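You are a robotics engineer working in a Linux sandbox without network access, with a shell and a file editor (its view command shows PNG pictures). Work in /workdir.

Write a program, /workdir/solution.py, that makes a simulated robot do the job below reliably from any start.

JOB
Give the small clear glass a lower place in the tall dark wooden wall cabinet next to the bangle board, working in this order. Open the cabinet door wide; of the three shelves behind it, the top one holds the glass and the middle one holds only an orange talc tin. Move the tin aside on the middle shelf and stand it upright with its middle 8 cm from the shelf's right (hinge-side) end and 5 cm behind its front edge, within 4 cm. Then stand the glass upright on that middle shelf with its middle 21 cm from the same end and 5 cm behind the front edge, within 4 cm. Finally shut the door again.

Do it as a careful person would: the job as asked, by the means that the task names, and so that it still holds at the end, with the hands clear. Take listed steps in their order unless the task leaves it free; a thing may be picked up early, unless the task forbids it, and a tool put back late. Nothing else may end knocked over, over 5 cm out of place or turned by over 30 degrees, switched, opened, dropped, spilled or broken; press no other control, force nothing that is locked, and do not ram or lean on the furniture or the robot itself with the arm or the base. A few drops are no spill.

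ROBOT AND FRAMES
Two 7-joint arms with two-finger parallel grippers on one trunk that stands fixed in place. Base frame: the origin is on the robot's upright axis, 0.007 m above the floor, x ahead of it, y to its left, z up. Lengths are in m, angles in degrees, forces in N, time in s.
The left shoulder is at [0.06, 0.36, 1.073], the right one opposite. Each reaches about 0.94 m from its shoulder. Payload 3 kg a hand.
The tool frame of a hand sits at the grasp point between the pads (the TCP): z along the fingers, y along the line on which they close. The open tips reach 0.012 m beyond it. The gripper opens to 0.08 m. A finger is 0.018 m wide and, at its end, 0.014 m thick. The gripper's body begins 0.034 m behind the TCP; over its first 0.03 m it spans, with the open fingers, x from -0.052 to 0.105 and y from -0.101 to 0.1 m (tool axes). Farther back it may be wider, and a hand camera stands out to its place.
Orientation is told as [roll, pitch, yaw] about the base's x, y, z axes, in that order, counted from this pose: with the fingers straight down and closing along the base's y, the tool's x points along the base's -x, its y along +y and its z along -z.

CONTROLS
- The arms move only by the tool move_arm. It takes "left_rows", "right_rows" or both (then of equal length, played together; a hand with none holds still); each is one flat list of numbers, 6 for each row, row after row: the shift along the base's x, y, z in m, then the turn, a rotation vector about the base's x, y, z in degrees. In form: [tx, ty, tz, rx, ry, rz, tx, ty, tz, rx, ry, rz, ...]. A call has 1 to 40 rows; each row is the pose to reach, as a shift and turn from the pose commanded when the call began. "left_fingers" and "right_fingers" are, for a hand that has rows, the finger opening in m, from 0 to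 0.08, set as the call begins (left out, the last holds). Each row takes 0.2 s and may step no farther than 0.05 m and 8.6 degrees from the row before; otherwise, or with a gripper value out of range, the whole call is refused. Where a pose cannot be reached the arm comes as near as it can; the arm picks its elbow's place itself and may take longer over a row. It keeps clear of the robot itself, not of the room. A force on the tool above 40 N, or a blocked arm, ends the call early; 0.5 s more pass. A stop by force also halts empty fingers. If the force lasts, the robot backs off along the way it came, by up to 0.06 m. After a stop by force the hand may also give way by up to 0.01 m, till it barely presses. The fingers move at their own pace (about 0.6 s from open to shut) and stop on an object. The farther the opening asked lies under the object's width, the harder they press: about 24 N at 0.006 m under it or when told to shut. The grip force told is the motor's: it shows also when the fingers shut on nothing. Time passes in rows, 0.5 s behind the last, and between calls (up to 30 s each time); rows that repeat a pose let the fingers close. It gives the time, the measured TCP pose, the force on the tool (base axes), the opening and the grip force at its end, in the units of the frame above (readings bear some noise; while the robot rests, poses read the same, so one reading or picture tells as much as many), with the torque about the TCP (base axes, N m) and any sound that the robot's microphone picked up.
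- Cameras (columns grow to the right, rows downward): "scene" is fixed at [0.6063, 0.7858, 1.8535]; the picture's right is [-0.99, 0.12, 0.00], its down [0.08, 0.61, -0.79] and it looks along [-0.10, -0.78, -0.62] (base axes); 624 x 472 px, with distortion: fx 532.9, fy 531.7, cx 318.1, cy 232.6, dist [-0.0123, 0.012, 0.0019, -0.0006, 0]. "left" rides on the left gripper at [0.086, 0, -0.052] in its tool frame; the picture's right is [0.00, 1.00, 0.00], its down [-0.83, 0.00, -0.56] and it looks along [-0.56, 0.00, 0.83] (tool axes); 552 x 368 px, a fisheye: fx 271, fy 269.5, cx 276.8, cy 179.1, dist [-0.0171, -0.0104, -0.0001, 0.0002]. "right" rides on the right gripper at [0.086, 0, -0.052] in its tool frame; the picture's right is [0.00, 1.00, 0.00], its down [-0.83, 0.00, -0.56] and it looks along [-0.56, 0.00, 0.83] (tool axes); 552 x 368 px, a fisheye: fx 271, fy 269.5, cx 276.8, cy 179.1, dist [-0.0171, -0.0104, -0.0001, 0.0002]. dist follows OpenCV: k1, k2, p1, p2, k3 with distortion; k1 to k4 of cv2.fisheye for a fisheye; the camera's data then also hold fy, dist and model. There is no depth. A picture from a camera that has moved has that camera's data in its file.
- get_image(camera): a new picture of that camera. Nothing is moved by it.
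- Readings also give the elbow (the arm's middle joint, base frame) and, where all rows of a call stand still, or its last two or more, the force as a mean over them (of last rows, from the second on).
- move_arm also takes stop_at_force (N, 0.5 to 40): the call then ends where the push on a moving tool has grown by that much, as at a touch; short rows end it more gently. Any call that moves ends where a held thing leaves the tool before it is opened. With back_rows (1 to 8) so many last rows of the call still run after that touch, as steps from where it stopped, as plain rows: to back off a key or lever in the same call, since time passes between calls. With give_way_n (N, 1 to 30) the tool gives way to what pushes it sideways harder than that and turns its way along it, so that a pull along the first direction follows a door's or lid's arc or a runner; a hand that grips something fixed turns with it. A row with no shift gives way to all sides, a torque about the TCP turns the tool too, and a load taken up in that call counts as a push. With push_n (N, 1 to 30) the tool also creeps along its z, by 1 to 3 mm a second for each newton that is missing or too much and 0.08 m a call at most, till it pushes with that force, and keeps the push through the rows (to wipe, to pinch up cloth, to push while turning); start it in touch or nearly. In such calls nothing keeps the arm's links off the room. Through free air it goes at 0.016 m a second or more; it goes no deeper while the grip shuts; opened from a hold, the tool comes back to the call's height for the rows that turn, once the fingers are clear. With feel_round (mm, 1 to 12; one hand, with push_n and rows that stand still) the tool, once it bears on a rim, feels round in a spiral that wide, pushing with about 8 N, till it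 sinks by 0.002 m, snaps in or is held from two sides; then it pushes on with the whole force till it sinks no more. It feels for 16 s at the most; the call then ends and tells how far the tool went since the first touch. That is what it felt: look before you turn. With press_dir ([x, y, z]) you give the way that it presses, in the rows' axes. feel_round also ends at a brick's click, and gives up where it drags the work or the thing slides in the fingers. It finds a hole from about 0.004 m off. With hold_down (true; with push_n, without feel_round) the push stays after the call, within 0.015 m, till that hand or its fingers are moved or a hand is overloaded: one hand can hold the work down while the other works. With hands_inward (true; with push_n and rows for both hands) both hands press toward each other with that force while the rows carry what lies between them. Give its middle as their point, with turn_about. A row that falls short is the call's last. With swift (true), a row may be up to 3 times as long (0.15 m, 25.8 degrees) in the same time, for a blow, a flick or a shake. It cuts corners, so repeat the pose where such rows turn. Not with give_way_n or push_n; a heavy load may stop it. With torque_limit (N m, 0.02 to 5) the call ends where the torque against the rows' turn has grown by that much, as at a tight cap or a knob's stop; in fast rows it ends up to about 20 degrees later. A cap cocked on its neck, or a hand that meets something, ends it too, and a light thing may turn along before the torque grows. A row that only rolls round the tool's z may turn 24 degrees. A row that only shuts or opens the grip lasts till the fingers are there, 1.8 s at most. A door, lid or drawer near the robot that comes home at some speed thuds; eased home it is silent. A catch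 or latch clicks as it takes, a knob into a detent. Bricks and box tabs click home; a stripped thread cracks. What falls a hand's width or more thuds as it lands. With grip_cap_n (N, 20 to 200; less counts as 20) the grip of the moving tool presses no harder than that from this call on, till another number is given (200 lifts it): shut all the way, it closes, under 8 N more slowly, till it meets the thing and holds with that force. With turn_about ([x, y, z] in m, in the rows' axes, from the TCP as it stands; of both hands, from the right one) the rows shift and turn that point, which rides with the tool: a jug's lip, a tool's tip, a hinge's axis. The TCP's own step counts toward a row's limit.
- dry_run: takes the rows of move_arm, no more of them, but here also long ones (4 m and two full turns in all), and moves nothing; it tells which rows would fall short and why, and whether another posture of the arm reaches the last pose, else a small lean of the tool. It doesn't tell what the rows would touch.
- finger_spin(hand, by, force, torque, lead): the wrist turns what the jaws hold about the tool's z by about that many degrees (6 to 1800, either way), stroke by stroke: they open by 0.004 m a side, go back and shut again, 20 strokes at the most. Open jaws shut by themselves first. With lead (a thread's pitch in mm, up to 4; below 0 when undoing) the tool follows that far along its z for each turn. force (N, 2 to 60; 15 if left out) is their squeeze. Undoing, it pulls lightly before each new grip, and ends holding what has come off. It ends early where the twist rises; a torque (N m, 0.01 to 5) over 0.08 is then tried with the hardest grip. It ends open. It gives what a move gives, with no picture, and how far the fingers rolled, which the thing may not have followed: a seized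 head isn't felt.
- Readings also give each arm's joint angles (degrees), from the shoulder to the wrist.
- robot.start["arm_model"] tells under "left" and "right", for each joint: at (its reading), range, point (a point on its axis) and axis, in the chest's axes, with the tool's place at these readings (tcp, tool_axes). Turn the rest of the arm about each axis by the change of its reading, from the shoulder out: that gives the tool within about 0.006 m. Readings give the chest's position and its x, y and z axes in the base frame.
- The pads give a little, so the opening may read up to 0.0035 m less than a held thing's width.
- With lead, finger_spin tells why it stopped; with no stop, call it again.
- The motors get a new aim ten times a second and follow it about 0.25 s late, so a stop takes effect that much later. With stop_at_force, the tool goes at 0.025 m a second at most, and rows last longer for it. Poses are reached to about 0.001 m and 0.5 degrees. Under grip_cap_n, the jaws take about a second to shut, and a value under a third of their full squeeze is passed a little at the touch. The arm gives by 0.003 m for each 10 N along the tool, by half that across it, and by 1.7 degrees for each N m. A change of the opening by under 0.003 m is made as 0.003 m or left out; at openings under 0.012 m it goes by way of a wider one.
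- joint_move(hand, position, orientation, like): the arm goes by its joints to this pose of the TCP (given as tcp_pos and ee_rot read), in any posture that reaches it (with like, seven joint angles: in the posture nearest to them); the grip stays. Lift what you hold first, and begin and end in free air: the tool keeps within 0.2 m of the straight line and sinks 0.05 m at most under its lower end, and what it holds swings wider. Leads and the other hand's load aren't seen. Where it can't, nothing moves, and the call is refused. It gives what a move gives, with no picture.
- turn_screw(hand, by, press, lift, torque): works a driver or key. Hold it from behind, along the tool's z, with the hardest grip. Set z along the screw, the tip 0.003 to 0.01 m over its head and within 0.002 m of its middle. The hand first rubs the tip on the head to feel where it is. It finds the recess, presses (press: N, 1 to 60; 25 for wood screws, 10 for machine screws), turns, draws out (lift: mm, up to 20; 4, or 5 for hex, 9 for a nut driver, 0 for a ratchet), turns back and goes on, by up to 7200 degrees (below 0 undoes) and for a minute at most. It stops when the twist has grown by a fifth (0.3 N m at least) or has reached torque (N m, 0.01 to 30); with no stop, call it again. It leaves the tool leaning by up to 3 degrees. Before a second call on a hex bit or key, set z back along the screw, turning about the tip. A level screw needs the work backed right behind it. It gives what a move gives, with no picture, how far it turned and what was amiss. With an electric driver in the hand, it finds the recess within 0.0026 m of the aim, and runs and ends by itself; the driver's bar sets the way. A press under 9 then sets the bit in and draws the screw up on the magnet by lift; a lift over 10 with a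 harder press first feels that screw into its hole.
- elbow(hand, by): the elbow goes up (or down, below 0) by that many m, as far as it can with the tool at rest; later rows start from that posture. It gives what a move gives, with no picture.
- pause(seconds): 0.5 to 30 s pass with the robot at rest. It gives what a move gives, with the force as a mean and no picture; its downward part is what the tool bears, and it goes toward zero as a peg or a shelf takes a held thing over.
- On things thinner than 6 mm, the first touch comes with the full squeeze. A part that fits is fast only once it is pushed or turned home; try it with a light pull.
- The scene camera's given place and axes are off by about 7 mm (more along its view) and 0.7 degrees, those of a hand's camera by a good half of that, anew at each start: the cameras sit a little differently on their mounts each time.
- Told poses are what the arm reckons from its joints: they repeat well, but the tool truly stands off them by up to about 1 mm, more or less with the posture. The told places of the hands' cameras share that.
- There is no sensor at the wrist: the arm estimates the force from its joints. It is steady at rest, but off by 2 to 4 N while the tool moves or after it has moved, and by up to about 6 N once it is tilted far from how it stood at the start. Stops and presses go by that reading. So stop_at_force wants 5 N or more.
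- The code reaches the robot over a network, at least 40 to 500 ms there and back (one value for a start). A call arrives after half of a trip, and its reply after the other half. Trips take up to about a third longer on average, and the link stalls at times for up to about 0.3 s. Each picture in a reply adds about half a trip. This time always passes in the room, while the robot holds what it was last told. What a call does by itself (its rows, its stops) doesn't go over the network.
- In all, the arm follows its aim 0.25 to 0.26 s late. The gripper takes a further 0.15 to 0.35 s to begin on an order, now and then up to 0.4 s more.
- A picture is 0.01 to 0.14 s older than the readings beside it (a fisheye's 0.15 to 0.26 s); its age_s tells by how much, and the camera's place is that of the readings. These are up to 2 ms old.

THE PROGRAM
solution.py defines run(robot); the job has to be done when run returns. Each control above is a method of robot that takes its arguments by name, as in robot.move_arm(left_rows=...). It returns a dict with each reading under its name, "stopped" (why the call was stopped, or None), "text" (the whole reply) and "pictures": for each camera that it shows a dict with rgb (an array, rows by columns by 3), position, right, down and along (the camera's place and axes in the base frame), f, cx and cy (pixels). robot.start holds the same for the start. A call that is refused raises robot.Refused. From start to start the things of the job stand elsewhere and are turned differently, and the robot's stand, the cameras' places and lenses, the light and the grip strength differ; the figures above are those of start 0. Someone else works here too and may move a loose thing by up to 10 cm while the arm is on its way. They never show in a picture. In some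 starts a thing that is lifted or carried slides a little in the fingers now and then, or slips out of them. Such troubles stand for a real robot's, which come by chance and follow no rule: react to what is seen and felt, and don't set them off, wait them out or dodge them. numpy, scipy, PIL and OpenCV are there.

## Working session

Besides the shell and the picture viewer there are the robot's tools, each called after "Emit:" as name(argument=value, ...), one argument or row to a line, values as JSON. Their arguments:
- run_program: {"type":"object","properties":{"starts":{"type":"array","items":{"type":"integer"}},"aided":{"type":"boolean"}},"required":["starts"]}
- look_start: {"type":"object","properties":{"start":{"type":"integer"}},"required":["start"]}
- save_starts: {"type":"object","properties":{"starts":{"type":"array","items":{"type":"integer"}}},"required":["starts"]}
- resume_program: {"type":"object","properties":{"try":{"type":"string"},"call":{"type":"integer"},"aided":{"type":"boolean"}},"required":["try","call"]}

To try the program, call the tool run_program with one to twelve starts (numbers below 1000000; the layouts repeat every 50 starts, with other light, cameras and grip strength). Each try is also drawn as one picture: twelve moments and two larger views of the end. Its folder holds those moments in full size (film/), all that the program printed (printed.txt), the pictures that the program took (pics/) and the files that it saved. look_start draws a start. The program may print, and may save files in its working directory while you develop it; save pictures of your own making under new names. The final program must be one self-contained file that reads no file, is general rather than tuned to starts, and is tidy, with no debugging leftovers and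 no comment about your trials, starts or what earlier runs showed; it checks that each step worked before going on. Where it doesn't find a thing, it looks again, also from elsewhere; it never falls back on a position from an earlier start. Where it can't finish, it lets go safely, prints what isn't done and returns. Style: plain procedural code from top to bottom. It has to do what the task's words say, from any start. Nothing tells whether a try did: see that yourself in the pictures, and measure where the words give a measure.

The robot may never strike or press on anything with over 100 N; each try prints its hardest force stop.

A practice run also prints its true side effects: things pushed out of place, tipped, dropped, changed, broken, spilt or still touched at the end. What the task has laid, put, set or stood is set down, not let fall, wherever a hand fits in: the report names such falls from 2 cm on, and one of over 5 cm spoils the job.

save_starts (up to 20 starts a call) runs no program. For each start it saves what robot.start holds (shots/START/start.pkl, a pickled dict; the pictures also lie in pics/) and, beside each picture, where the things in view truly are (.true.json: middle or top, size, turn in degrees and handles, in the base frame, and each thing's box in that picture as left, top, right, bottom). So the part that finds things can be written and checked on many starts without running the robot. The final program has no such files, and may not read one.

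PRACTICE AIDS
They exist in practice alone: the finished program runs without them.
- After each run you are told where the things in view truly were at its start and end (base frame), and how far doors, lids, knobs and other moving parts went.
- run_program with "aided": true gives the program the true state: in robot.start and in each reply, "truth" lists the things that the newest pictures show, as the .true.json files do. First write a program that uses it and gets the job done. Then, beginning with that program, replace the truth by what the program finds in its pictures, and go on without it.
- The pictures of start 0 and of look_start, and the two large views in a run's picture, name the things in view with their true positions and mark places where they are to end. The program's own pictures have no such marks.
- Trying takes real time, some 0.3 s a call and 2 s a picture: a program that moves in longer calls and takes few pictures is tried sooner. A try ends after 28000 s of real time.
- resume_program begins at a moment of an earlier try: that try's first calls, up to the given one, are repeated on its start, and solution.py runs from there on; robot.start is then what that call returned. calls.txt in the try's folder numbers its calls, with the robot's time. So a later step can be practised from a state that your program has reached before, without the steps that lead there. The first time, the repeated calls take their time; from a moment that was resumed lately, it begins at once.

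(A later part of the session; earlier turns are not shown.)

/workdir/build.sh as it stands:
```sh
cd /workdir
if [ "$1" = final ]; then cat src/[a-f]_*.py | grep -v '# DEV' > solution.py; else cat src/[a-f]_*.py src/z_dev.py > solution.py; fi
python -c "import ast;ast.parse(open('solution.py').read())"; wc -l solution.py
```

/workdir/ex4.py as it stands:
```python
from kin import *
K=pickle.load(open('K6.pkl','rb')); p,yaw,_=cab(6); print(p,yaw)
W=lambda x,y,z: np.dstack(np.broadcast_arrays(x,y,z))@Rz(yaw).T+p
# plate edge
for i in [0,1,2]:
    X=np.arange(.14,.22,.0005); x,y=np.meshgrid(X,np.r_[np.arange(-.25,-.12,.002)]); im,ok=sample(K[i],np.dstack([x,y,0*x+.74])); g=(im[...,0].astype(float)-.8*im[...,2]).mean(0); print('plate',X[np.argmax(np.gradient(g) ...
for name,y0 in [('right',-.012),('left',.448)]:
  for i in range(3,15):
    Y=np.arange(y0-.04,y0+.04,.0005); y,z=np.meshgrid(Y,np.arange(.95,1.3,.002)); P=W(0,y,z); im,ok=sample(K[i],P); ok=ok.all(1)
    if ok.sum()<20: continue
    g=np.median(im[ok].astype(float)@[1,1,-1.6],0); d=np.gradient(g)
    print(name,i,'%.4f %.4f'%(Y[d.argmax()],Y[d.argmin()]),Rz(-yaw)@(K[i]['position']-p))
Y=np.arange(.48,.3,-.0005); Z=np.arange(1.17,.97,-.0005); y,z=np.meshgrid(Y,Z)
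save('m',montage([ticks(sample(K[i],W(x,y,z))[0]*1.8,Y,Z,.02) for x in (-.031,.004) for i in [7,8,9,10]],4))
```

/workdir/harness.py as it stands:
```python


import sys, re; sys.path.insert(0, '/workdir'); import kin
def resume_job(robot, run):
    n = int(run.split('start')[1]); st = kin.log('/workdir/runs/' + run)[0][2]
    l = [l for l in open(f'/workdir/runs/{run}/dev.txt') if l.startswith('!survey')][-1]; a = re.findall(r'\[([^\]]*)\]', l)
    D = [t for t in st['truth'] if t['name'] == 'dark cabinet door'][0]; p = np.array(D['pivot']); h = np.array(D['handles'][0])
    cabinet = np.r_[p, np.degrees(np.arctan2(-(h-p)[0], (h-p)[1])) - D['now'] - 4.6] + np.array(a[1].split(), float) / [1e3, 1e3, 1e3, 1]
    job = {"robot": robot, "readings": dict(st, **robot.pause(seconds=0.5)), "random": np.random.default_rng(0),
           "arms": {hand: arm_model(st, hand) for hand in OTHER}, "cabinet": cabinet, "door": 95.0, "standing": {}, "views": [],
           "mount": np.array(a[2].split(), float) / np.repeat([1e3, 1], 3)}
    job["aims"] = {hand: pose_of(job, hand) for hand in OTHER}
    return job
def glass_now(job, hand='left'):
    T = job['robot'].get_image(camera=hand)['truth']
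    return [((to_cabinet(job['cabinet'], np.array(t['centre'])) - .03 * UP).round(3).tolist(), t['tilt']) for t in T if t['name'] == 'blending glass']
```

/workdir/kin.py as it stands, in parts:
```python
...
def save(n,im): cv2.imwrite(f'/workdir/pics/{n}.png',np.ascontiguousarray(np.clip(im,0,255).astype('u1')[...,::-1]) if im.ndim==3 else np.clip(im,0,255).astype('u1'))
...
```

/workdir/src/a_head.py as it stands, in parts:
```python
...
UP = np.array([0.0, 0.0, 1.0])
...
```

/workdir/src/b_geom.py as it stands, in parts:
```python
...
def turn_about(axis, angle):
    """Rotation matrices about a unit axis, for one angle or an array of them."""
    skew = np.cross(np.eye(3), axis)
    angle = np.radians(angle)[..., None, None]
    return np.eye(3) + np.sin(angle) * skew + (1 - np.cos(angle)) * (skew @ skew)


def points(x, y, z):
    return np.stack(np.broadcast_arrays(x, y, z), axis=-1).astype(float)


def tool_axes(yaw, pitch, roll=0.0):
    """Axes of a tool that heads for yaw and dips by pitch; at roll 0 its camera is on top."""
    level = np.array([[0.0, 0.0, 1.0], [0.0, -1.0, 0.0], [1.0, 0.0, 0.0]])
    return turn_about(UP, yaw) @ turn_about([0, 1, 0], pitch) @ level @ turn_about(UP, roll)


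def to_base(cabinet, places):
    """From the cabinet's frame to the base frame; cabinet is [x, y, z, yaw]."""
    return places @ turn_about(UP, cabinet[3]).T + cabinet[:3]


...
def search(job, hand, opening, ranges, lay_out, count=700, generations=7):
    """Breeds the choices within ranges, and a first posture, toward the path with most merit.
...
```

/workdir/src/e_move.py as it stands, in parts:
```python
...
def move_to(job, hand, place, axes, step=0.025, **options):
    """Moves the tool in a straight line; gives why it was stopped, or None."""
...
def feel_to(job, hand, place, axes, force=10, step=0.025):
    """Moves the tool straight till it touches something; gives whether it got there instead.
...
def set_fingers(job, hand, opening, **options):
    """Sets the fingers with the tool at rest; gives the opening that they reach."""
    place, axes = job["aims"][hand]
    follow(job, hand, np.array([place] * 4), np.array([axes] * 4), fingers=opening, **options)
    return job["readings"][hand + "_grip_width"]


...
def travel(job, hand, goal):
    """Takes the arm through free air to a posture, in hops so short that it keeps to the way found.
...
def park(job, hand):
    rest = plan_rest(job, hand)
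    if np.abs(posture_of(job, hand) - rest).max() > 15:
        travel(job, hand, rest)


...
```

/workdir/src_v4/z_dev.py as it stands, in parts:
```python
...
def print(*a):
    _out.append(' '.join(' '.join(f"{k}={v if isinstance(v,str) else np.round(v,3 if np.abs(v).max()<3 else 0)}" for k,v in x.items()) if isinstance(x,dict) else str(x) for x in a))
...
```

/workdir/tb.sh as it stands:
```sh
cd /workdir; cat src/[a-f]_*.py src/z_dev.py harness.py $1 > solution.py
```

Emit:
resume_program(
  try="034_start26",
  call=188,
  aided=true,
)

```text
start 26: the program ran to its end; ended at 506 s after 159 calls; force stops 0; side effects: none; picture: runs/044_start26/film.png
truly, at the start (base frame, m): dark cabinet door middle [0.616, 0.151, 1.114], turned to 21.8 degrees (shut 0.0, open 110.0); talc tin middle [0.758, 0.167, 1.014], turned -88.0 degrees; blending glass middle [0.751, 0.086, 1.351], turned -88.0 degrees; bangle middle [0.877, -0.479, 1.277], turned -88.0 degrees; bangle middle [0.912, -0.477, 1.277], turned -88.0 degrees; bangle middle [0.9, -0.198, 1.277], turned -88.0 degrees; earring card middle [0.92, -0.477, 1.129], turned -88.0 degrees; earring card middle [0.908, -0.197, 1.129], turned -88.0 degrees; glass cleaner trigger middle [0.856, -0.51, 1.032], turned to -0.0 degrees (shut 0.0, open 20.0); bangle middle [0.918, -0.617, 1.277], turned -88.0 degrees; turntable switch middle [0.597, -0.28, 0.877], slid to -0.0 (shut 0.0, open 0.002); turntable plate middle [0.705, -0.276, 0.891], turned to -0.0 degrees (shut 0.0, open 360.0)
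truly, at the end (base frame, m): dark cabinet door middle [0.698, 0.165, 1.114], turned to -0.0 degrees (shut 0.0, open 110.0); earring card middle [0.661, 0.503, 1.514], turned -88.0 degrees; necklace card middle [0.661, 0.503, 1.244], turned -88.0 degrees
truly, parts that move: dark cabinet door turns from 0 (shut) to 110 (open) degrees: 21.8 at the start, -0 to 95.6 on the way, -0 at the end; glass cleaner trigger turns from 0 (shut) to 20 (open) degrees: -0 at the start, -0 to -0 on the way, -0 at the end; turntable switch slides from 0 (shut) to 2 (open) mm: -0 at the start, -0 to -0 on the way, -0 at the end; turntable plate turns from 0 (shut) to 360 (open) degrees: -0 at the start, -0 to -0 on the way, -0 at the end; bangle cupboard first drawer slides from 0 (shut) to 250 (open) mm: 0 at the start, 0 to 0 on the way, 0 at the end
!! 034_start26
Done: ok
```

```bash
cd /workdir && for r in 042_start31 043_start13 044_start26; do echo == $r; grep -n "stopped in\|!draw\|^replay\|!landed\|REFUSED" runs/$r/dev.txt | sed -e 's/lane=.*aside/aside/' -e 's/the force on the tool.*//' | cut -c1-200 | head -24; done; sh build.sh
```

```text
== 042_start31
13:!draw [0.145 0.165 1.32 ] aside=-0.008 pitch=3.0 ahead=0.001 hand=left posture=[-74. -21.  93.  94. -87.   5. -72.] slack=-1.714 merit=-23.0
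20:!REFUSED joint_move it found no way there; nothing moved [-43. -19.  75. 118. -92.  86. -65.]
38:replay 2.0795849919319154
45:!draw [0.145 0.165 1.32 ] aside=-0.045 pitch=27.0 ahead=0.006 hand=right posture=[ -79.  -62.   68.   91.   44.   49. -163.] slack=0.779 merit=10.0
57:!landed right [ -79.  -62.   68.   91.   44.   49. -163.] [ -72.3  -48.    74.6   92.9   20.1   40.9 -150.4]
58:replay -0.15098937392234807
73:!landed left [ 87.   1. -35. 112. -67.  74. -30.] [ 72.    0.6 -20.  112.  -67.4  74.7 -30.2]
76:!landed left [ 83.   3. -38. 120. -96.  55. -41.] [ 67.7   2.9 -22.3 120.4 -96.3  56.1 -41.3]
79:!landed left [  78.    4.  -35.  122. -103.   51.  -44.] [  66.5    3.4  -22.8  122.5 -103.9   51.5  -44.1]
91:!draw [0.144 0.165 1.32 ] aside=-0.007 pitch=7.0 ahead=0.001 hand=left posture=[ 83.   6. -56.  94. -91.   8. -83.] slack=-1.714 merit=-23.0
92:!draw [0.144 0.165 1.32 ] aside=-0.059 pitch=21.0 ahead=0.006 hand=right posture=[ -72.  -48.   76.   93.    6.   39. -136.] slack=0.748 merit=9.0
114:replay 0.7256237363815307
155:!landed left [  40.    0.    4.  115. -101.   50.  -65.] [  25.4    0.4   18.8  114.8 -101.    50.7  -65.3]
166:replay 1.5868325473528453
186:   174 move l 574.0 [0.7694, 0.0337, 0.9851] [  44   36  -20   94 -122   28  -34] F [0.9, 1.6, 0.8] w 0.0535 24.9 [107.6] ["stopped in row 12 (left hand): 
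187:   175 move l 575.4 [0.7689, 0.034, 0.9852] [  44   36  -20   94 -121   27  -35] F [1.1, 0.6, 1.7] w 0.0535 24.3 [107.6] ["stopped in row 4 (left hand): 
216:replay 1.1279220755204549
243:!landed left [ 50.   6.   1.  63. -40.  96.  65.] [ 38.1   5.5  14.5  63.7 -41.7  96.4  65.8]
== 043_start13
13:!draw [0.115 0.08  1.32 ] aside=0.001 pitch=5.0 ahead=0.009 hand=left posture=[ -76.  -37.   94.   97.   -3.   -4. -139.] slack=-2.0 merit=-33.0
20:!REFUSED joint_move it found no way there; nothing moved [-32. -18.  65. 115. -94.  85. -66.]
33:replay 2.2040865778923036
40:!draw [0.115 0.08  1.32 ] aside=0.003 pitch=12.0 ahead=0.003 hand=right posture=[ 114.   45. -109.  107.  -15.   25. -120.] slack=0.479 merit=8.0
53:!landed right [ 67.   7.  25.  40.  81.  61. -74.] [ 76.6   6.9  13.   40.7  85.   62.3 -75. ]
55:!landed right [ 60.  14.  30.  32.  70.  37. -79.] [ 71.2  13.3   9.3  31.5  79.6  39.8 -79.3]
65:replay 0.4793470264765651
120:!landed left [ 56.   2. -13. 105. -97.  40. -75.] [ 40.1   1.7   2.4 105.2 -97.   40.2 -74.9]
123:!landed left [ 60.  -2. -18.  96. -82.  39. -95.] [ 39.2  -1.6   2.9  95.7 -81.4  38.1 -94.6]
126:!landed left [ 55.  -2. -12.  93. -78.  38. -99.] [ 39.   -2.4   2.8  93.3 -77.1  37.4 -99.8]
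130:!landed left [  52.   -3.  -10.   92.  -76.   38. -102.] [  38.9   -2.7    2.7   92.3  -75.2   37.  -102.1]
132:!landed left [  57.   -3.  -15.   92.  -76.   38. -102.] [  38.8   -2.7    2.7   91.9  -74.4   37.  -102.5]
142:replay 1.3572466850280762
162:   154 move l 553.4 [0.7812, -0.0324, 0.9876] [  34   41   -7   83 -130   24  -37] F [2.3, -1.4, 0.7] w 0.0532 30.7 [107.6] ["stopped in row 12 (left hand): 
163:   155 move l 554.6 [0.7812, -0.0324, 0.9876] [  34   41   -7   83 -130   24  -37] F [2.0, -1.7, 0.7] w 0.0532 31.6 [107.6] ["stopped in row 3 (left hand): 
192:replay 1.6804503941293933
202:   193 move r 622.6 [0.6949, 0.1496, 1.1016] [-86 -67 103  86  72  24  -8] F [-0.2, -0.7, -4.1] w 0.0119 31.3 [-0.0] ['heard: click', "stopped in row 17 (right hand): 
222:!landed left [ 38.   2.  12.  69. -34.  84.  48.] [ 26.1   2.7  24.1  68.8 -35.5  84.4  48.1]
== 044_start26
13:!draw [0.149 0.144 1.32 ] aside=-0.053 pitch=30.0 ahead=0.008 hand=left posture=[  34.   -7.   -7.  103.  -31.   29. -144.] slack=0.406 merit=6.0
29:replay 0.4056732833385468
70:replay 1.2207584870713097
90:   95 move l 407.8 [0.7629, 0.1671, 0.9922] [  48   30  -34  106 -133   27  -20] F [-1.1, -4.1, -1.3] w 0.0536 27.8 [95.5] ["stopped in row 11 (left hand): 
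91:   96 move l 409.0 [0.7627, 0.1673, 0.992] [  48   30  -34  106 -134   27  -19] F [-1.0, -4.4, -1.6] w 0.0536 27.7 [95.5] ["stopped in row 4 (left hand): 
121:replay 2.0521798760644856
130:   134 move r 473.9 [0.6484, 0.3323, 1.1059] [-96 -80 100  52  70  28   7] F [-5.2, -1.9, 1.5] w 0.012 40.2 [-0.0] ['heard: click', "stopped in row 16 (right hand): 
1145 solution.py
```

Emit:
run_program(
  starts=[39,35,58,66,83,50,51,52,53,54],
  aided=true,
)

```text
start 39: the program ran to its end; ended at 403 s after 256 calls; force stops 0; side effects: none; picture: runs/045_start39/film.png
truly, at the start (base frame, m): dark cabinet door middle [0.788, 0.058, 1.12], turned to 0.0 degrees (shut 0.0, open 110.0); bangle middle [0.949, -0.309, 1.453], turned -89.0 degrees; bangle middle [0.984, -0.308, 1.283], turned -89.0 degrees; turntable switch middle [0.68, -0.385, 0.884], slid to -0.0 (shut 0.0, open 0.002); bangle middle [0.984, -0.308, 1.453], turned -89.0 degrees; bangle middle [0.956, -0.589, 1.283], turned -89.0 degrees; bangle middle [0.987, -0.448, 1.453], turned -89.0 degrees
truly, at the end (base frame, m): dark cabinet door middle [0.788, 0.058, 1.12], turned to -0.0 degrees (shut 0.0, open 110.0); earring card middle [0.758, 0.397, 1.52], turned -89.0 degrees; soap box middle [0.84, 0.119, 1.725], turned -87.0 degrees; soap box middle [0.84, 0.216, 1.725], turned -85.0 degrees; necklace card middle [0.758, 0.397, 1.25], turned -89.0 degrees; talc tin middle [0.852, 0.04, 1.782], turned -89.0 degrees; talc tin middle [0.854, -0.025, 1.782], turned -88.0 degrees; talc tin middle [0.91, 0.042, 1.782], turned -93.0 degrees; talc tin middle [0.85, -0.088, 1.782], turned -88.0 degrees
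truly, parts that move: dark cabinet door turns from 0 (shut) to 110 (open) degrees: 0 at the start, 0 to 94.9 on the way, -0 at the end; turntable switch slides from 0 (shut) to 2 (open) mm: -0 at the start, -0 to -0 on the way, -0 at the end; turntable plate turns from 0 (shut) to 360 (open) degrees: -0 at the start, -0 to -0 on the way, -0 at the end
Done: the tin and the glass stand on the middle shelf, and the door is shut.

start 35: the program ran to its end; ended at 437 s after 274 calls; force stops 0; side effects: none; picture: runs/045_start35/film.png
truly, at the start (base frame, m): dark cabinet door middle [0.707, 0.351, 1.104], turned to 20.4 degrees (shut 0.0, open 110.0); talc tin middle [0.855, 0.36, 1.004], turned -22.0 degrees; dark cabinet middle shelf top [0.898, 0.359, 0.942], turned -90.0 degrees; blending glass middle [0.833, 0.279, 1.342], turned -90.0 degrees; bangle middle [0.933, -0.291, 1.267], turned -90.0 degrees; bangle middle [0.933, -0.291, 1.437], turned -90.0 degrees; bangle middle [0.967, -0.432, 1.267], turned -90.0 degrees; bangle middle [0.968, -0.292, 1.267], turned -90.0 degrees; bangle middle [0.968, -0.292, 1.437], turned -90.0 degrees; glass cleaner trigger middle [0.91, -0.321, 1.022], turned to -0.0 degrees (shut 0.0, open 20.0)
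truly, at the end (base frame, m): dark cabinet door middle [0.784, 0.36, 1.104], turned to 0.0 degrees (shut 0.0, open 110.0); earring card middle [0.763, 0.699, 1.504], turned -90.0 degrees; necklace card middle [0.763, 0.699, 1.234], turned -90.0 degrees
truly, parts that move: dark cabinet door turns from 0 (shut) to 110 (open) degrees: 20.4 at the start, 0 to 95.3 on the way, 0 at the end; glass cleaner trigger turns from 0 (shut) to 20 (open) degrees: -0 at the start, -0 to -0 on the way, -0 at the end; turntable switch slides from 0 (shut) to 2 (open) mm: -0 at the start, -0 to -0 on the way, -0 at the end; turntable plate turns from 0 (shut) to 360 (open) degrees: -0 at the start, -0 to -0 on the way, -0 at the end
Done: the tin and the glass stand on the middle shelf, and the door is shut.

start 58: the program ran to its end; ended at 460 s after 297 calls; force stops 0; side effects: none; picture: runs/045_start58/film.png
truly, at the start (base frame, m): dark cabinet door middle [0.484, 0.51, 1.121], turned to 0.0 degrees (shut 0.0, open 110.0); soap box middle [0.488, 0.59, 1.726], turned -49.0 degrees; soap box middle [0.428, 0.667, 1.713], turned -48.0 degrees
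truly, at the end (base frame, m): dark cabinet door middle [0.484, 0.51, 1.121], turned to -0.0 degrees (shut 0.0, open 110.0); earring card middle [0.252, 0.759, 1.521], turned -51.0 degrees; soap box middle [0.488, 0.59, 1.726], turned -49.0 degrees; necklace card middle [0.252, 0.759, 1.251], turned -51.0 degrees; talc tin middle [0.545, 0.535, 1.783], turned -51.0 degrees; talc tin middle [0.587, 0.485, 1.783], turned -50.0 degrees; talc tin middle [0.622, 0.433, 1.783], turned -50.0 degrees
truly, parts that move: dark cabinet door turns from 0 (shut) to 110 (open) degrees: 0 at the start, 0 to 95.3 on the way, -0 at the end; turntable switch slides from 0 (shut) to 2 (open) mm: -0 at the start, -0 to -0 on the way, -0 at the end; turntable plate turns from 0 (shut) to 360 (open) degrees: -0 at the start, -0 to -0 on the way, -0 at the end
Done: the tin and the glass stand on the middle shelf, and the door is shut.

start 66: the program ran to its end; ended at 354 s after 241 calls; force stops 0; side effects: none; picture: runs/045_start66/film.png
truly, at the start (base frame, m): dark cabinet door middle [0.601, 0.075, 1.114], turned to 0.0 degrees (shut 0.0, open 110.0); earring card middle [0.554, 0.412, 1.514], turned -86.0 degrees; soap box middle [0.65, 0.139, 1.719], turned -84.0 degrees; talc tin middle [0.67, -0.067, 1.777], turned -85.0 degrees
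truly, at the end (base frame, m): dark cabinet door middle [0.601, 0.075, 1.114], turned to -0.0 degrees (shut 0.0, open 110.0); earring card middle [0.554, 0.412, 1.514], turned -86.0 degrees; soap box middle [0.65, 0.139, 1.719], turned -84.0 degrees; soap box middle [0.645, 0.236, 1.719], turned -83.0 degrees; necklace card middle [0.554, 0.412, 1.244], turned -86.0 degrees; talc tin middle [0.665, 0.061, 1.777], turned -86.0 degrees; talc tin middle [0.671, -0.004, 1.777], turned -85.0 degrees
truly, parts that move: dark cabinet door turns from 0 (shut) to 110 (open) degrees: 0 at the start, 0 to 75.8 on the way, -0 at the end; turntable switch slides from 0 (shut) to 2 (open) mm: -0 at the start, -0 to -0 on the way, -0 at the end; turntable plate turns from 0 (shut) to 360 (open) degrees: -0 at the start, -0 to -0 on the way, -0 at the end
Done: the tin and the glass stand on the middle shelf, and the door is shut.

start 83: the program ran to its end; ended at 473 s after 261 calls; force stops 0; side effects: none; picture: runs/045_start83/film.png
truly, at the start (base frame, m): dark cabinet door middle [0.653, -0.069, 1.105], turned to 19.8 degrees (shut 0.0, open 110.0); talc tin middle [0.785, -0.059, 1.005], turned -89.0 degrees; dark cabinet middle shelf top [0.842, -0.058, 0.943], turned -89.0 degrees; blending glass middle [0.777, -0.139, 1.343], turned -89.0 degrees; necklace card middle [0.7, 0.28, 1.235], turned -89.0 degrees; hair clip card middle [0.697, 0.46, 1.235], turned -89.0 degrees; earring card middle [0.7, 0.28, 1.505], turned -89.0 degrees; necklace card middle [0.697, 0.46, 1.505], turned -89.0 degrees; necklace card middle [0.671, 0.661, 1.375], turned -89.0 degrees; necklace card middle [0.679, 0.661, 1.232], turned -89.0 degrees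; body spray can middle [0.773, 0.042, 1.398], turned -91.0 degrees; earring card middle [0.688, 0.668, 1.086], turned -89.0 degrees; necklace card middle [0.7, 0.28, 0.935], turned -89.0 degrees
truly, at the end (base frame, m): dark cabinet door middle [0.728, -0.059, 1.105], turned to 0.0 degrees (shut 0.0, open 110.0); earring card middle [0.7, 0.28, 1.505], turned -89.0 degrees; soap box middle [0.781, 0.001, 1.71], turned -87.0 degrees; soap box middle [0.827, 0.002, 1.71], turned -91.0 degrees; necklace card middle [0.7, 0.28, 1.235], turned -89.0 degrees; talc tin middle [0.792, -0.077, 1.768], turned -89.0 degrees; talc tin middle [0.794, -0.142, 1.768], turned -88.0 degrees; talc tin middle [0.85, -0.076, 1.768], turned -93.0 degrees; talc tin middle [0.789, -0.206, 1.768], turned -88.0 degrees
truly, parts that move: dark cabinet door turns from 0 (shut) to 110 (open) degrees: 19.8 at the start, -0 to 95.7 on the way, 0 at the end; turntable switch slides from 0 (shut) to 2 (open) mm: -0 at the start, -0 to -0 on the way, -0 at the end; turntable plate turns from 0 (shut) to 360 (open) degrees: -0 at the start, -0 to -0 on the way, -0 at the end; glass cleaner trigger turns from 0 (shut) to 20 (open) degrees: -0 at the start, -0 to -0 on the way, -0 at the end
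Done: the tin and the glass stand on the middle shelf, and the door is shut.

start 50: the program ran to its end; ended at 367 s after 253 calls; force stops 0; side effects: none; picture: runs/045_start50/film.png
truly, at the start (base frame, m): dark cabinet door middle [0.728, 0.096, 1.106], turned to 9.4 degrees (shut 0.0, open 110.0); talc tin middle [0.833, 0.091, 1.006], turned -93.0 degrees; blending glass middle [0.8, 0.014, 1.343], turned 165.0 degrees
truly, at the end (base frame, m): dark cabinet door middle [0.764, 0.095, 1.106], turned to -0.0 degrees (shut 0.0, open 110.0); earring card middle [0.758, 0.435, 1.506], turned -93.0 degrees; soap box middle [0.82, 0.152, 1.711], turned -91.0 degrees; necklace card middle [0.758, 0.435, 1.236], turned -93.0 degrees; talc tin middle [0.826, 0.073, 1.768], turned -93.0 degrees; talc tin middle [0.824, 0.008, 1.768], turned -92.0 degrees; talc tin middle [0.815, -0.055, 1.768], turned -92.0 degrees
truly, parts that move: dark cabinet door turns from 0 (shut) to 110 (open) degrees: 9.4 at the start, -0 to 94.7 on the way, -0 at the end; turntable switch slides from 0 (shut) to 2 (open) mm: -0 at the start, -0 to -0 on the way, -0 at the end; turntable plate turns from 0 (shut) to 360 (open) degrees: -0 at the start, -0 to -0 on the way, -0 at the end
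Done: the tin and the glass stand on the middle shelf, and the door is shut.

start 51: the program ran to its end; ended at 366 s after 256 calls; force stops 0; side effects: none; picture: runs/045_start51/film.png
truly, at the start (base frame, m): dark cabinet door middle [0.615, 0.177, 1.12], turned to 20.5 degrees (shut 0.0, open 110.0); talc tin middle [0.778, 0.195, 1.02], turned 20.0 degrees; dark cabinet middle shelf top [0.805, 0.203, 0.958], turned -85.0 degrees; blending glass middle [0.757, 0.118, 1.358], turned -85.0 degrees; bangle middle [0.901, -0.441, 1.283], turned -85.0 degrees; bangle middle [0.901, -0.441, 1.453], turned -85.0 degrees; bangle middle [0.935, -0.438, 1.283], turned -85.0 degrees; bangle middle [0.876, -0.162, 1.453], turned -85.0 degrees; bangle middle [0.911, -0.159, 1.283], turned -85.0 degrees; bangle middle [0.935, -0.438, 1.453], turned -85.0 degrees; earring card middle [0.943, -0.438, 1.135], turned -85.0 degrees; bangle middle [0.911, -0.159, 1.453], turned -85.0 degrees; glass cleaner trigger middle [0.881, -0.473, 1.038], turned to -0.0 degrees (shut 0.0, open 20.0); bangle middle [0.948, -0.578, 1.283], turned -85.0 degrees; turntable switch middle [0.612, -0.256, 0.884], slid to -0.0 (shut 0.0, open 0.002); earring card middle [0.919, -0.159, 1.135], turned -85.0 degrees
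truly, at the end (base frame, m): dark cabinet door middle [0.691, 0.193, 1.12], turned to -0.0 degrees (shut 0.0, open 110.0); earring card middle [0.639, 0.529, 1.52], turned -85.0 degrees; soap box middle [0.739, 0.257, 1.725], turned -83.0 degrees; soap box middle [0.732, 0.354, 1.725], turned -82.0 degrees; necklace card middle [0.639, 0.529, 1.25], turned -85.0 degrees; soap box middle [0.785, 0.261, 1.74], turned -73.0 degrees; talc tin middle [0.756, 0.18, 1.783], turned -85.0 degrees; talc tin middle [0.763, 0.115, 1.783], turned -84.0 degrees; talc tin middle [0.814, 0.185, 1.783], turned -89.0 degrees; talc tin middle [0.763, 0.052, 1.783], turned -84.0 degrees
truly, parts that move: dark cabinet door turns from 0 (shut) to 110 (open) degrees: 20.5 at the start, -0 to 95 on the way, -0 at the end; glass cleaner trigger turns from 0 (shut) to 20 (open) degrees: -0 at the start, -0 to -0 on the way, -0 at the end; turntable switch slides from 0 (shut) to 2 (open) mm: -0 at the start, -0 to -0 on the way, -0 at the end; turntable plate turns from 0 (shut) to 360 (open) degrees: -0 at the start, -0 to -0 on the way, -0 at the end
Done: the tin and the glass stand on the middle shelf, and the door is shut.

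start 52: the program ran to its end; ended at 368 s after 264 calls; force stops 0; side effects: none; picture: runs/045_start52/film.png
truly, at the start (base frame, m): dark cabinet door middle [0.715, 0.096, 1.111], turned to 9.3 degrees (shut 0.0, open 110.0); talc tin middle [0.803, 0.094, 1.011], turned 169.0 degrees; blending glass middle [0.809, 0.014, 1.348], turned -91.0 degrees
truly, at the end (base frame, m): dark cabinet door middle [0.751, 0.096, 1.111], turned to -0.0 degrees (shut 0.0, open 110.0); earring card middle [0.734, 0.436, 1.511], turned -91.0 degrees; soap box middle [0.806, 0.155, 1.716], turned -89.0 degrees; necklace card middle [0.734, 0.436, 1.241], turned -91.0 degrees; talc tin middle [0.814, 0.076, 1.773], turned -91.0 degrees; talc tin middle [0.814, 0.011, 1.773], turned -90.0 degrees; talc tin middle [0.807, -0.052, 1.773], turned -90.0 degrees
truly, parts that move: dark cabinet door turns from 0 (shut) to 110 (open) degrees: 9.3 at the start, -0 to 95.4 on the way, -0 at the end; turntable switch slides from 0 (shut) to 2 (open) mm: -0 at the start, -0 to -0 on the way, -0 at the end; turntable plate turns from 0 (shut) to 360 (open) degrees: -0 at the start, -0 to -0 on the way, -0 at the end
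Done: the tin and the glass stand on the middle shelf, and the door is shut.

start 53: the program ran to its end; ended at 396 s after 260 calls; force stops 0; side effects: none; picture: runs/045_start53/film.png
truly, at the start (base frame, m): dark cabinet door middle [0.67, -0.016, 1.122], turned to 16.9 degrees (shut 0.0, open 110.0); talc tin middle [0.802, 0.003, 1.022], turned -84.0 degrees; dark cabinet middle shelf top [0.847, 0.008, 0.96], turned -84.0 degrees; necklace card middle [0.674, 0.331, 1.252], turned -84.0 degrees; hair clip card middle [0.654, 0.51, 1.252], turned -84.0 degrees; earring card middle [0.674, 0.331, 1.522], turned -84.0 degrees; necklace card middle [0.654, 0.51, 1.522], turned -84.0 degrees; necklace card middle [0.617, 0.708, 1.249], turned -84.0 degrees; necklace card middle [0.609, 0.708, 1.392], turned -84.0 degrees; necklace card middle [0.674, 0.331, 0.952], turned -84.0 degrees; earring card middle [0.625, 0.716, 1.104], turned -84.0 degrees; necklace card middle [0.601, 0.704, 1.568], turned -84.0 degrees
truly, at the end (base frame, m): dark cabinet door middle [0.733, -0.004, 1.122], turned to 0.0 degrees (shut 0.0, open 110.0); earring card middle [0.674, 0.331, 1.522], turned -84.0 degrees; soap box middle [0.78, 0.061, 1.727], turned -82.0 degrees; necklace card middle [0.674, 0.331, 1.252], turned -84.0 degrees; talc tin middle [0.798, -0.016, 1.785], turned -84.0 degrees; talc tin middle [0.806, -0.08, 1.785], turned -83.0 degrees; talc tin middle [0.856, -0.01, 1.785], turned -88.0 degrees; talc tin middle [0.808, -0.144, 1.785], turned -83.0 degrees
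truly, parts that move: dark cabinet door turns from 0 (shut) to 110 (open) degrees: 16.9 at the start, -0 to 95.6 on the way, 0 at the end; turntable switch slides from 0 (shut) to 2 (open) mm: -0 at the start, -0 to -0 on the way, -0 at the end; turntable plate turns from 0 (shut) to 360 (open) degrees: -0 at the start, -0 to -0 on the way, -0 at the end
Done: the tin and the glass stand on the middle shelf, and the door is shut.

start 54: the program ran to its end; ended at 429 s after 249 calls; force stops 0; side effects: none; picture: runs/045_start54/film.png
truly, at the start (base frame, m): dark cabinet door middle [0.689, 0.085, 1.107], turned to 17.4 degrees (shut 0.0, open 110.0); talc tin middle [0.814, 0.078, 1.007], turned -96.0 degrees; dark cabinet middle shelf top [0.869, 0.073, 0.945], turned -96.0 degrees; blending glass middle [0.796, 0.0, 1.345], turned -96.0 degrees
truly, at the end (base frame, m): dark cabinet door middle [0.755, 0.085, 1.107], turned to -0.0 degrees (shut 0.0, open 110.0); earring card middle [0.766, 0.425, 1.507], turned -96.0 degrees; necklace card middle [0.766, 0.425, 1.237], turned -96.0 degrees; talc tin middle [0.811, -0.005, 1.77], turned -95.0 degrees; talc tin middle [0.799, -0.067, 1.77], turned -95.0 degrees
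truly, parts that move: dark cabinet door turns from 0 (shut) to 110 (open) degrees: 17.4 at the start, -0 to 95.3 on the way, -0 at the end; glass cleaner trigger turns from 0 (shut) to 20 (open) degrees: -0 at the start, -0 to -0 on the way, -0 at the end; turntable switch slides from 0 (shut) to 2 (open) mm: -0 at the start, -0 to -0 on the way, -0 at the end; turntable plate turns from 0 (shut) to 360 (open) degrees: -0 at the start, -0 to -0 on the way, -0 at the end
Done: the tin and the glass stand on the middle shelf, and the door is shut.
```

```bash
cd /workdir; python ev.py 'runs/045_*'; grep -h "^!door\|^!rough\|^!unseen\|^!see\|^!survey" runs/045_*/dev.txt | cut -c1-130 | grep -v "^!survey" | head -50
```

```text
045_start35 OK  [-2  1  0] [-1  0  0] can [0.062 0.247] 0 sl [2.06, 2.218, 1.043, 2.024]
045_start39 OK  [-2 -1  0] [-1 -1  0] can [0.059 0.246] 0 sl [1.953, 2.024, 1.237, 1.999]
045_start50 OK  [0 0 0] [-2  0  0] can [0.073 0.246] 0 sl [1.94, 1.963, 1.884, 1.977]
045_start51 OK  [0 0 0] [-2  0  0] can [0.072 0.247] 0 sl [1.986, 1.999, 1.121, 1.966]
045_start52 OK  [-2 -2  0] [-2 -1  0] can [0.073 0.245] 0 sl [2.003, 1.995, 1.126, 2.022]
045_start53 OK  [0 0 0] [-2  1  0] can [0.073 0.247] 0 sl [2.021, 2.003, 1.692, 2.189, 2.048]
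045_start54 OK  [ 0 -1 -1] [-1 -1  0] can [0.062 0.246] 0 sl [2.008, 2.107, 1.184, 2.001]
045_start58 OK  [ 0 -2  0] [-1  0  1] can [0.06  0.246] 0 sl [1.082, 0.979, 1.098, 1.727, 1.247, 1.331, 1.056]
045_start66 OK  [-2 -2  0] [-1 -1  0] can [0.057 0.247] 0 sl [1.001, 1.821, 0.503, 1.218]
045_start83 OK  [-1 -2 -1] [-1  0  0] can [0.061 0.246] 0 sl [2.022, 1.77, 0.981, 2.219]
!rough [-18.4 -10.6   8.   -1.1] 0.8
!door 20.199999999999996 0.9 0.1 true 20.4
!door -0.20000000000000018 0.93 0.15 true 0.0
!rough [ -3.7 -11.5  -8.   -0.1] 0.81
!door -0.20000000000000018 0.93 0.13 true 0.0
!door -0.20000000000000018 0.9 0.16 true -0.0
!rough [-10.8 -16.2   7.   -0.4] 0.85
!door 9.199999999999998 0.91 0.1 true 9.4
!door -0.20000000000000018 0.92 0.16 true -0.0
!rough [-6.3 -1.9 -8.  -0.5] 0.77
!door 20.399999999999995 0.91 0.11 true 20.5
!door -0.20000000000000018 0.94 0.17 true -0.0
!rough [-12.5 -17.2   2.   -0.6] 0.84
!door 8.799999999999997 0.89 0.09 true 9.3
!door -0.20000000000000018 0.9 0.14 true -0.0
!rough [  6.5 -15.6 -10.   -0.1] 0.82
!door 16.599999999999994 0.89 0.11 true 16.9
!door -0.20000000000000018 0.92 0.15 true 0.0
!rough [-23.4  -9.2   5.    0.1] 0.82
!door 17.199999999999996 0.9 0.08 true 17.4
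!door -0.20000000000000018 0.92 0.15 true -0.0
!rough [  1.1 -19.7  -8.   -0.4] 0.71
!door -0.20000000000000018 0.93 0.12 true 0.0
!door -0.20000000000000018 0.95 0.17 true -0.0
!rough [-9.8 -9.5 -2.  -0.4] 0.81
!door -0.40000000000000013 0.92 0.12 true 0.0
!door -0.40000000000000013 0.91 0.18 true -0.0
!rough [-12.2   2.4   7.    0.5] 0.75
!door 19.399999999999995 0.87 0.16 true 19.8
!door -0.20000000000000018 0.91 0.15 true 0.0
```

View /workdir/runs/045_start66/film.png

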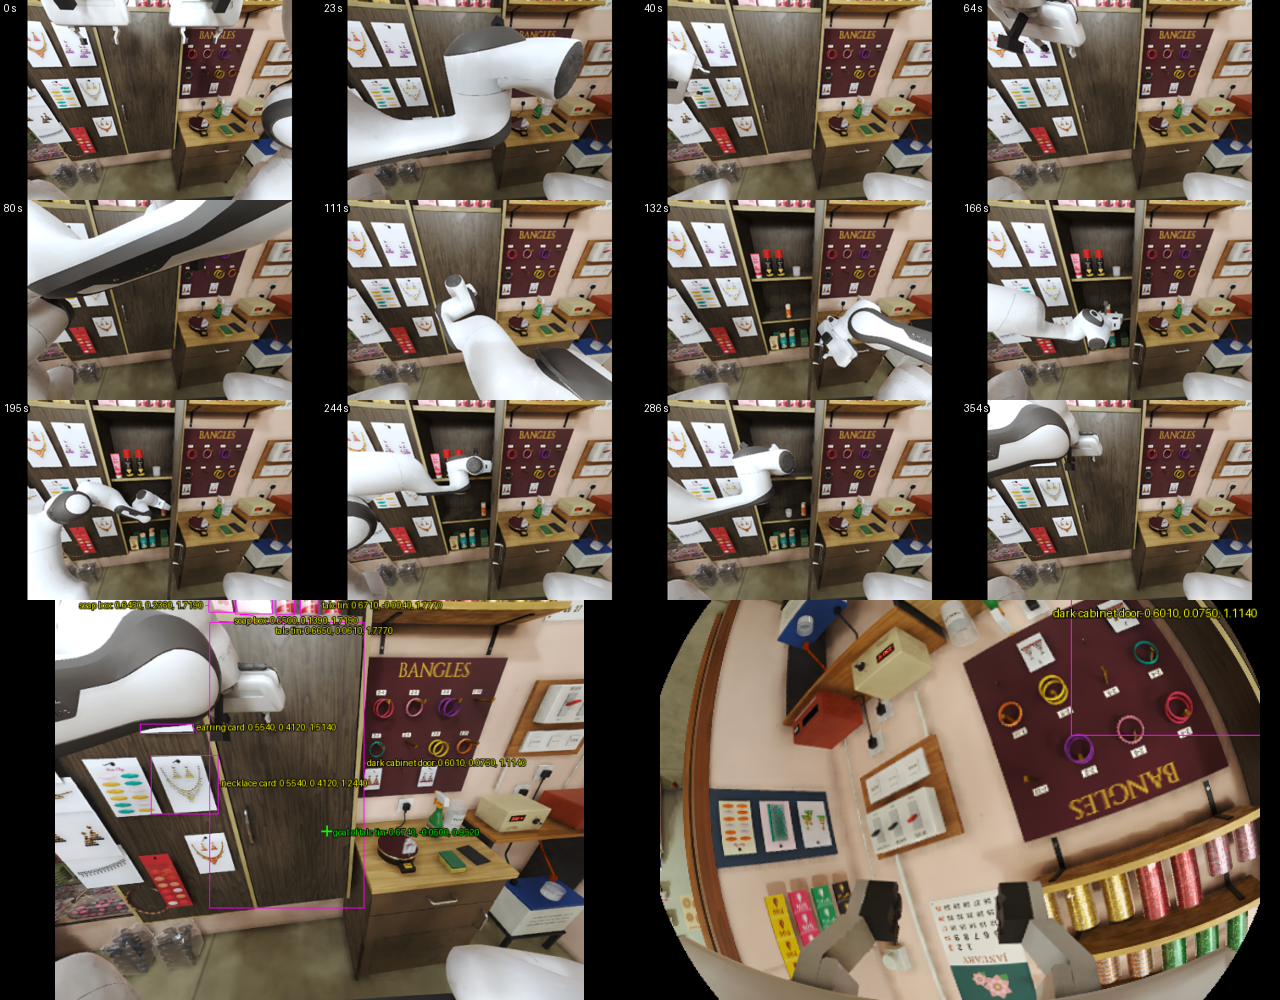

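```bash
cd /workdir && grep -n "!swing\|!swung\|!survey\| move r" runs/045_start66/dev.txt | cut -c1-200 | head -18; sed -n 60,100p runs/045_start66/calls.txt | cut -c1-80 | grep -v joint_move | head -30; grep -l "plate" *.py *.md notes* 2>/dev/null | head
```

```text
54:!survey [6, 6, 0, 0] [-3.3 -1.4 -2.  -0.1] [-4.7079  0.5797 -7.7386  0.1282  0.6036 -0.1679]
66:!swing from=0.0 to=76.0 flip=0.65 pitch=48.0 skew0=21.0 skew1=0.711 skew2=30.0 hand=right posture=[-62. -52.  97.  97.  51.  38.   3.] slack=1.001 merit=27.0
72:   77 move r 101.0 [0.1815, -0.612, 1.6195] [-10 -42 -25  75   0 100   0] F [-0.3, -1.7, 0.0] w 0.0364 0.0 [0.0] 
81:   85 move r 114.7 [0.541, 0.2387, 1.107] [-70 -54 104  93  52  35   2] F [-3.6, -1.8, -0.6] w 0.0364 0.0 [0.0] 
82:   86 move r 116.6 [0.5408, 0.2391, 1.1071] [-70 -54 104  93  52  35   2] F [-4.0, -0.3, -1.3] w 0.0119 20.7 [-0.0] 
83:   87 move r 119.2 [0.4427, 0.2101, 1.1069] [-49 -43  98 113  54  26  -8] F [1.0, -0.8, 0.3] w 0.0119 21.1 [15.1] 
84:   88 move r 121.9 [0.3558, 0.1566, 1.1064] [-21 -33  82 132  57  19 -24] F [2.1, -2.7, -0.2] w 0.0119 21.4 [30.1] 
85:   89 move r 124.6 [0.286, 0.082, 1.1063] [ 13 -36  54 148  69  24 -48] F [1.1, 0.4, -1.3] w 0.0119 20.5 [45.2] 
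86:   90 move r 127.2 [0.2379, -0.0094, 1.106] [ 29 -53  32 164  69  43 -68] F [6.2, -2.6, -1.3] w 0.0119 20.6 [60.5] 
87:   91 move r 129.9 [0.2164, -0.1091, 1.106] [ 30 -66   7 171  50  67 -86] F [6.5, 0.2, -0.2] w 0.0119 21.6 [75.5] 
88:   92 move r 132.2 [0.2165, -0.1091, 1.1059] [ 30 -66   7 171  50  67 -86] F [-1.7, 1.4, -0.2] w 0.036 0.0 [75.5] 
89:   93 move r 133.6 [0.2223, -0.1411, 1.1446] [ 27 -69   1 167  43  75 -85] F [-1.7, 2.0, -1.7] w 0.036 0.1 [75.5] 
90:!swung 75.54241314773849 true 75.5
107:!survey [6, 9, 3, 2] [-2.9 -1.4  0.1 -0.1] [-4.6454  0.2876 -7.9502  0.1152  0.5967 -0.1612]
190:!swing from=76.0 to=0.0 flip=0.825 pitch=47.0 skew0=24.0 skew1=11.0 skew2=26.0 hand=right posture=[ 12. -71.   9. 166.  52.  85. -93.] slack=1.218 merit=26.0
198:   207 move r 296.8 [0.1819, -0.6122, 1.6198] [-10 -42 -25  75   0 100   0] F [-2.2, -1.4, 0.3] w 0.036 0.0 [75.5] 
205:   213 move r 306.5 [0.2122, -0.1064, 1.1095] [ 14 -70  18 170  62  80 -94] F [0.2, -1.1, -1.8] w 0.036 0.0 [75.5] 
206:   214 move r 308.3 [0.2152, -0.1077, 1.1097] [ 14 -70  18 170  61  80 -94] F [12.2, -1.4, -3.3] w 0.0119 21.4 [75.8] 
60 71.7 s get_image
63 76.0 s pause
64 76.1 s get_image
70 83.9 s pause
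71 84.0 s get_image
77 101.0 s move_arm
85 114.7 s move_arm
86 116.6 s move_arm
87 119.2 s move_arm
88 121.9 s move_arm
89 124.6 s move_arm
90 127.2 s move_arm
91 129.9 s move_arm
92 132.2 s move_arm
93 133.6 s move_arm
S.py
c_plan_hook.py
c_plan_straight.py
c_plan_winding.py
ex4.py
solution.py
```

```bash
cd /workdir && grep -n -i -B2 -A12 "plate" ex4.py | head -50; ls runs | head -30 | tr '\n' ' '; cat > t5.py <<'E'
def _run(robot):
    job = resume_job(robot, '045_start66'); hand = 'left'; c = job['cabinet']; job['door'] = 75.5
    park(job, 'right')
    def poses(ch, angles):
        p = to_base(c, turn_about(UP, angles + 0 * ch['z']) @ np.array([0.024 + 0.016, 0.39, 0]) + points(0, 0, ch['z']))
        return p, np.broadcast_to(tool_axes(c[3] - 95 + ch['h'], ch['p']), p.shape + (3,))
    far = dict(job, door=100.0)
    plan = search(far, hand, 0.0, {'z': (1.2, 1.5), 'h': (-25, 25), 'p': (0, 40)}, lambda ch: (poses(ch, np.linspace(60, 95, 12)), 0 * ch['z']))
    print('!!', plan); set_fingers(job, hand, 0.015); travel(job, hand, plan['posture'])
    for a in np.r_[72, np.arange(76, 96, 1.0)]:
        p, A = poses(plan, np.array([a])); ok = feel_to(job, hand, p[0], A[0], force=7, step=0.003)
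        r = robot.get_image(camera='scene'); F = job['readings']['left_force']
        print('!!', a, ok, F, [t['now'] for t in r['truth'] if t['name'] == 'dark cabinet door'])
        if not ok or np.linalg.norm(F) > 11: break
    p, A = poses(plan, np.array([65.0])); move_to(job, hand, p[0], A[0]); print('!!', c)
E
sh tb.sh t5.py
```

```text
2-K=pickle.load(open('K6.pkl','rb')); p,yaw,_=cab(6); print(p,yaw)
3-W=lambda x,y,z: np.dstack(np.broadcast_arrays(x,y,z))@Rz(yaw).T+p
4:# plate edge
5-for i in [0,1,2]:
6:    X=np.arange(.14,.22,.0005); x,y=np.meshgrid(X,np.r_[np.arange(-.25,-.12,.002)]); im,ok=sample(K[i],np.dstack([x,y,0*x+.74])); g=(im[...,0].astype(float)-.8*im[...,2]).mean(0); print('plate',X[np.argmax(np.gradient(g))],K[i]['position'])
7-for name,y0 in [('right',-.012),('left',.448)]:
8-  for i in range(3,15):
9-    Y=np.arange(y0-.04,y0+.04,.0005); y,z=np.meshgrid(Y,np.arange(.95,1.3,.002)); P=W(0,y,z); im,ok=sample(K[i],P); ok=ok.all(1)
10-    if ok.sum()<20: continue
11-    g=np.median(im[ok].astype(float)@[1,1,-1.6],0); d=np.gradient(g)
12-    print(name,i,'%.4f %.4f'%(Y[d.argmax()],Y[d.argmin()]),Rz(-yaw)@(K[i]['position']-p))
13-Y=np.arange(.48,.3,-.0005); Z=np.arange(1.17,.97,-.0005); y,z=np.meshgrid(Y,Z)
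14-save('m',montage([ticks(sample(K[i],W(x,y,z))[0]*1.8,Y,Z,.02) for x in (-.031,.004) for i in [7,8,9,10]],4))
003_start6 004_start6 005_start6 006_start6 007_start6 008_start6 009_start0 010_start1 010_start2 010_start3 010_start4 011_start0 012_start4 013_start4 014_start4 015_start4 016_start35 017_start1 017_start2 017_start5 017_start6 018_start1 019_start10 019_start11 019_start12 019_start16 019_start35 019_start7 019_start8 019_start9 
```

Emit:
resume_program(
  try="045_start66",
  call=93,
  aided=true,
)

```text
start 66: the program ran to its end; ended at 201 s after 55 calls; force stops 0; side effects: none; picture: runs/046_start66/film.png
truly, at the start (base frame, m): dark cabinet door middle [0.601, 0.075, 1.114], turned to 0.0 degrees (shut 0.0, open 110.0); earring card middle [0.554, 0.412, 1.514], turned -86.0 degrees; soap box middle [0.65, 0.139, 1.719], turned -84.0 degrees; talc tin middle [0.67, -0.067, 1.777], turned -85.0 degrees
truly, at the end (base frame, m): dark cabinet door middle [0.384, -0.171, 1.114], turned to 96.5 degrees (shut 0.0, open 110.0); talc tin middle [0.655, 0.079, 1.014], turned -86.0 degrees; blending glass middle [0.65, -0.002, 1.352], turned -86.0 degrees; body spray can middle [0.643, 0.105, 1.407], turned -83.0 degrees; body spray can middle [0.637, 0.179, 1.407], turned -87.0 degrees; face wash tube middle [0.624, 0.251, 1.397], turned -90.0 degrees
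truly, parts that move: dark cabinet door turns from 0 (shut) to 110 (open) degrees: 0 at the start, 0 to 96.5 on the way, 96.5 at the end; turntable switch slides from 0 (shut) to 2 (open) mm: -0 at the start, -0 to -0 on the way, -0 at the end; turntable plate turns from 0 (shut) to 360 (open) degrees: -0 at the start, -0 to -0 on the way, -0 at the end
!! z=1.27 h=-25.0 p=9.0 hand=left posture=[ 36. -44. -11. 150.  75.  84.  75.] slack=2.013 merit=20.0
!! 72.0 True [2.1, -3.5, 0.6] [75.5]
!! 76.0 True [2.1, -3.9, 1.5] [76.2]
!! 77.0 True [1.3, -3.8, 1.4] [77.2]
!! 78.0 True [0.8, -3.8, 1.0] [78.3]
!! 79.0 True [0.7, -3.5, 1.4] [79.3]
!! 80.0 True [0.6, -3.1, 2.5] [80.4]
!! 81.0 True [-0.3, -2.6, 1.6] [81.4]
!! 82.0 True [1.0, -3.3, 1.0] [82.5]
!! 83.0 True [1.4, -3.3, 1.9] [83.4]
!! 84.0 True [1.1, -2.9, 1.5] [84.6]
!! 85.0 True [2.2, -3.3, 0.7] [85.5]
!! 86.0 True [1.4, -2.5, 1.0] [86.5]
!! 87.0 True [1.0, -2.7, 2.5] [87.6]
!! 88.0 True [0.5, -2.2, 2.0] [88.7]
!! 89.0 True [0.0, -2.4, 2.9] [89.6]
!! 90.0 True [0.8, -1.9, 2.1] [90.6]
!! 91.0 True [0.2, -3.4, 2.5] [91.7]
!! 92.0 True [1.4, -2.2, 2.0] [92.7]
!! 93.0 True [1.5, -2.3, 1.7] [93.9]
!! 94.0 True [1.0, -2.7, 1.2] [95.3]
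!! 95.0 True [1.6, -3.1, 0.5] [96.5]
!! [ 0.599 -0.146  0.002  3.7  ]
```

```bash
cd /workdir && ls runs/046_start66/pics | grep png | tr '\n' ' '; python - <<'E'
from PIL import Image
import glob,kin,numpy as np
f=sorted(glob.glob('runs/046_start66/pics/*scene.png'))
Image.open(f[11]).resize((1248,944)).save('m.png')
for s in range(40):
    try:
        p,yaw,now=kin.cab(s); print(s,p[:2],round(yaw),end=' | ')
    except Exception as e: pass
E
```

```text
132_scene.png 134_scene.png 136_scene.png 138_scene.png 140_scene.png 142_scene.png 144_scene.png 146_scene.png 148_scene.png 150_scene.png 152_scene.png 154_scene.png 156_scene.png 158_scene.png 160_scene.png 162_scene.png 164_scene.png 166_scene.png 168_scene.png 170_scene.png 172_scene.png 0 [ 0.739 -0.123] -3 | 1 [ 0.697 -0.027] 5 | 2 [ 0.734 -0.124] -1 | 3 [ 0.743 -0.224] 6 | 4 [ 0.72  -0.132] -6 | 5 [ 0.757 -0.161] -2 | 6 [ 0.723 -0.086] 4 | 7 [ 0.691 -0.109] -1 | 8 [0.612 0.331] 39 | 9 [ 0.756 -0.116] 2 | 10 [ 0.72  -0.039] 3 | 11 [ 0.72  -0.045] 5 | 12 [ 0.737 -0.164] -5 | 13 [ 0.676 -0.241] -7 | 14 [ 0.739 -0.149] 1 | 15 [ 0.639 -0.162] -1 | 16 [ 0.602 -0.145] 4 | 17 [ 0.671 -0.113] 6 | 18 [ 0.72  -0.144] 1 | 19 [ 0.662 -0.212] -4 | 20 [ 0.71  -0.125] -1 | 21 [ 0.674 -0.285] -2 | 22 [ 0.72  -0.162] 4 | 23 [ 0.731 -0.19 ] -2 | 24 [ 0.64  -0.196] -3 | 25 [ 0.771 -0.162] -2 | 26 [ 0.693 -0.055] 2 | 27 [ 0.717 -0.157] -5 | 28 [ 0.682 -0.1  ] 6 | 29 [ 0.719 -0.271] 2 | 30 [ 0.745 -0.114] 6 | 31 [ 0.697 -0.187] 1 | 32 [ 0.729 -0.183] 1 | 33 [ 0.718 -0.279] 1 | 34 [ 0.6   -0.104] -1 | 35 [0.769 0.14 ] 0 | 36 [ 0.741 -0.124] -5 | 37 [ 0.695 -0.203] -6 | 38 [ 0.68 -0.17] -5 | 39 [ 0.78  -0.162] 1 | 
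```

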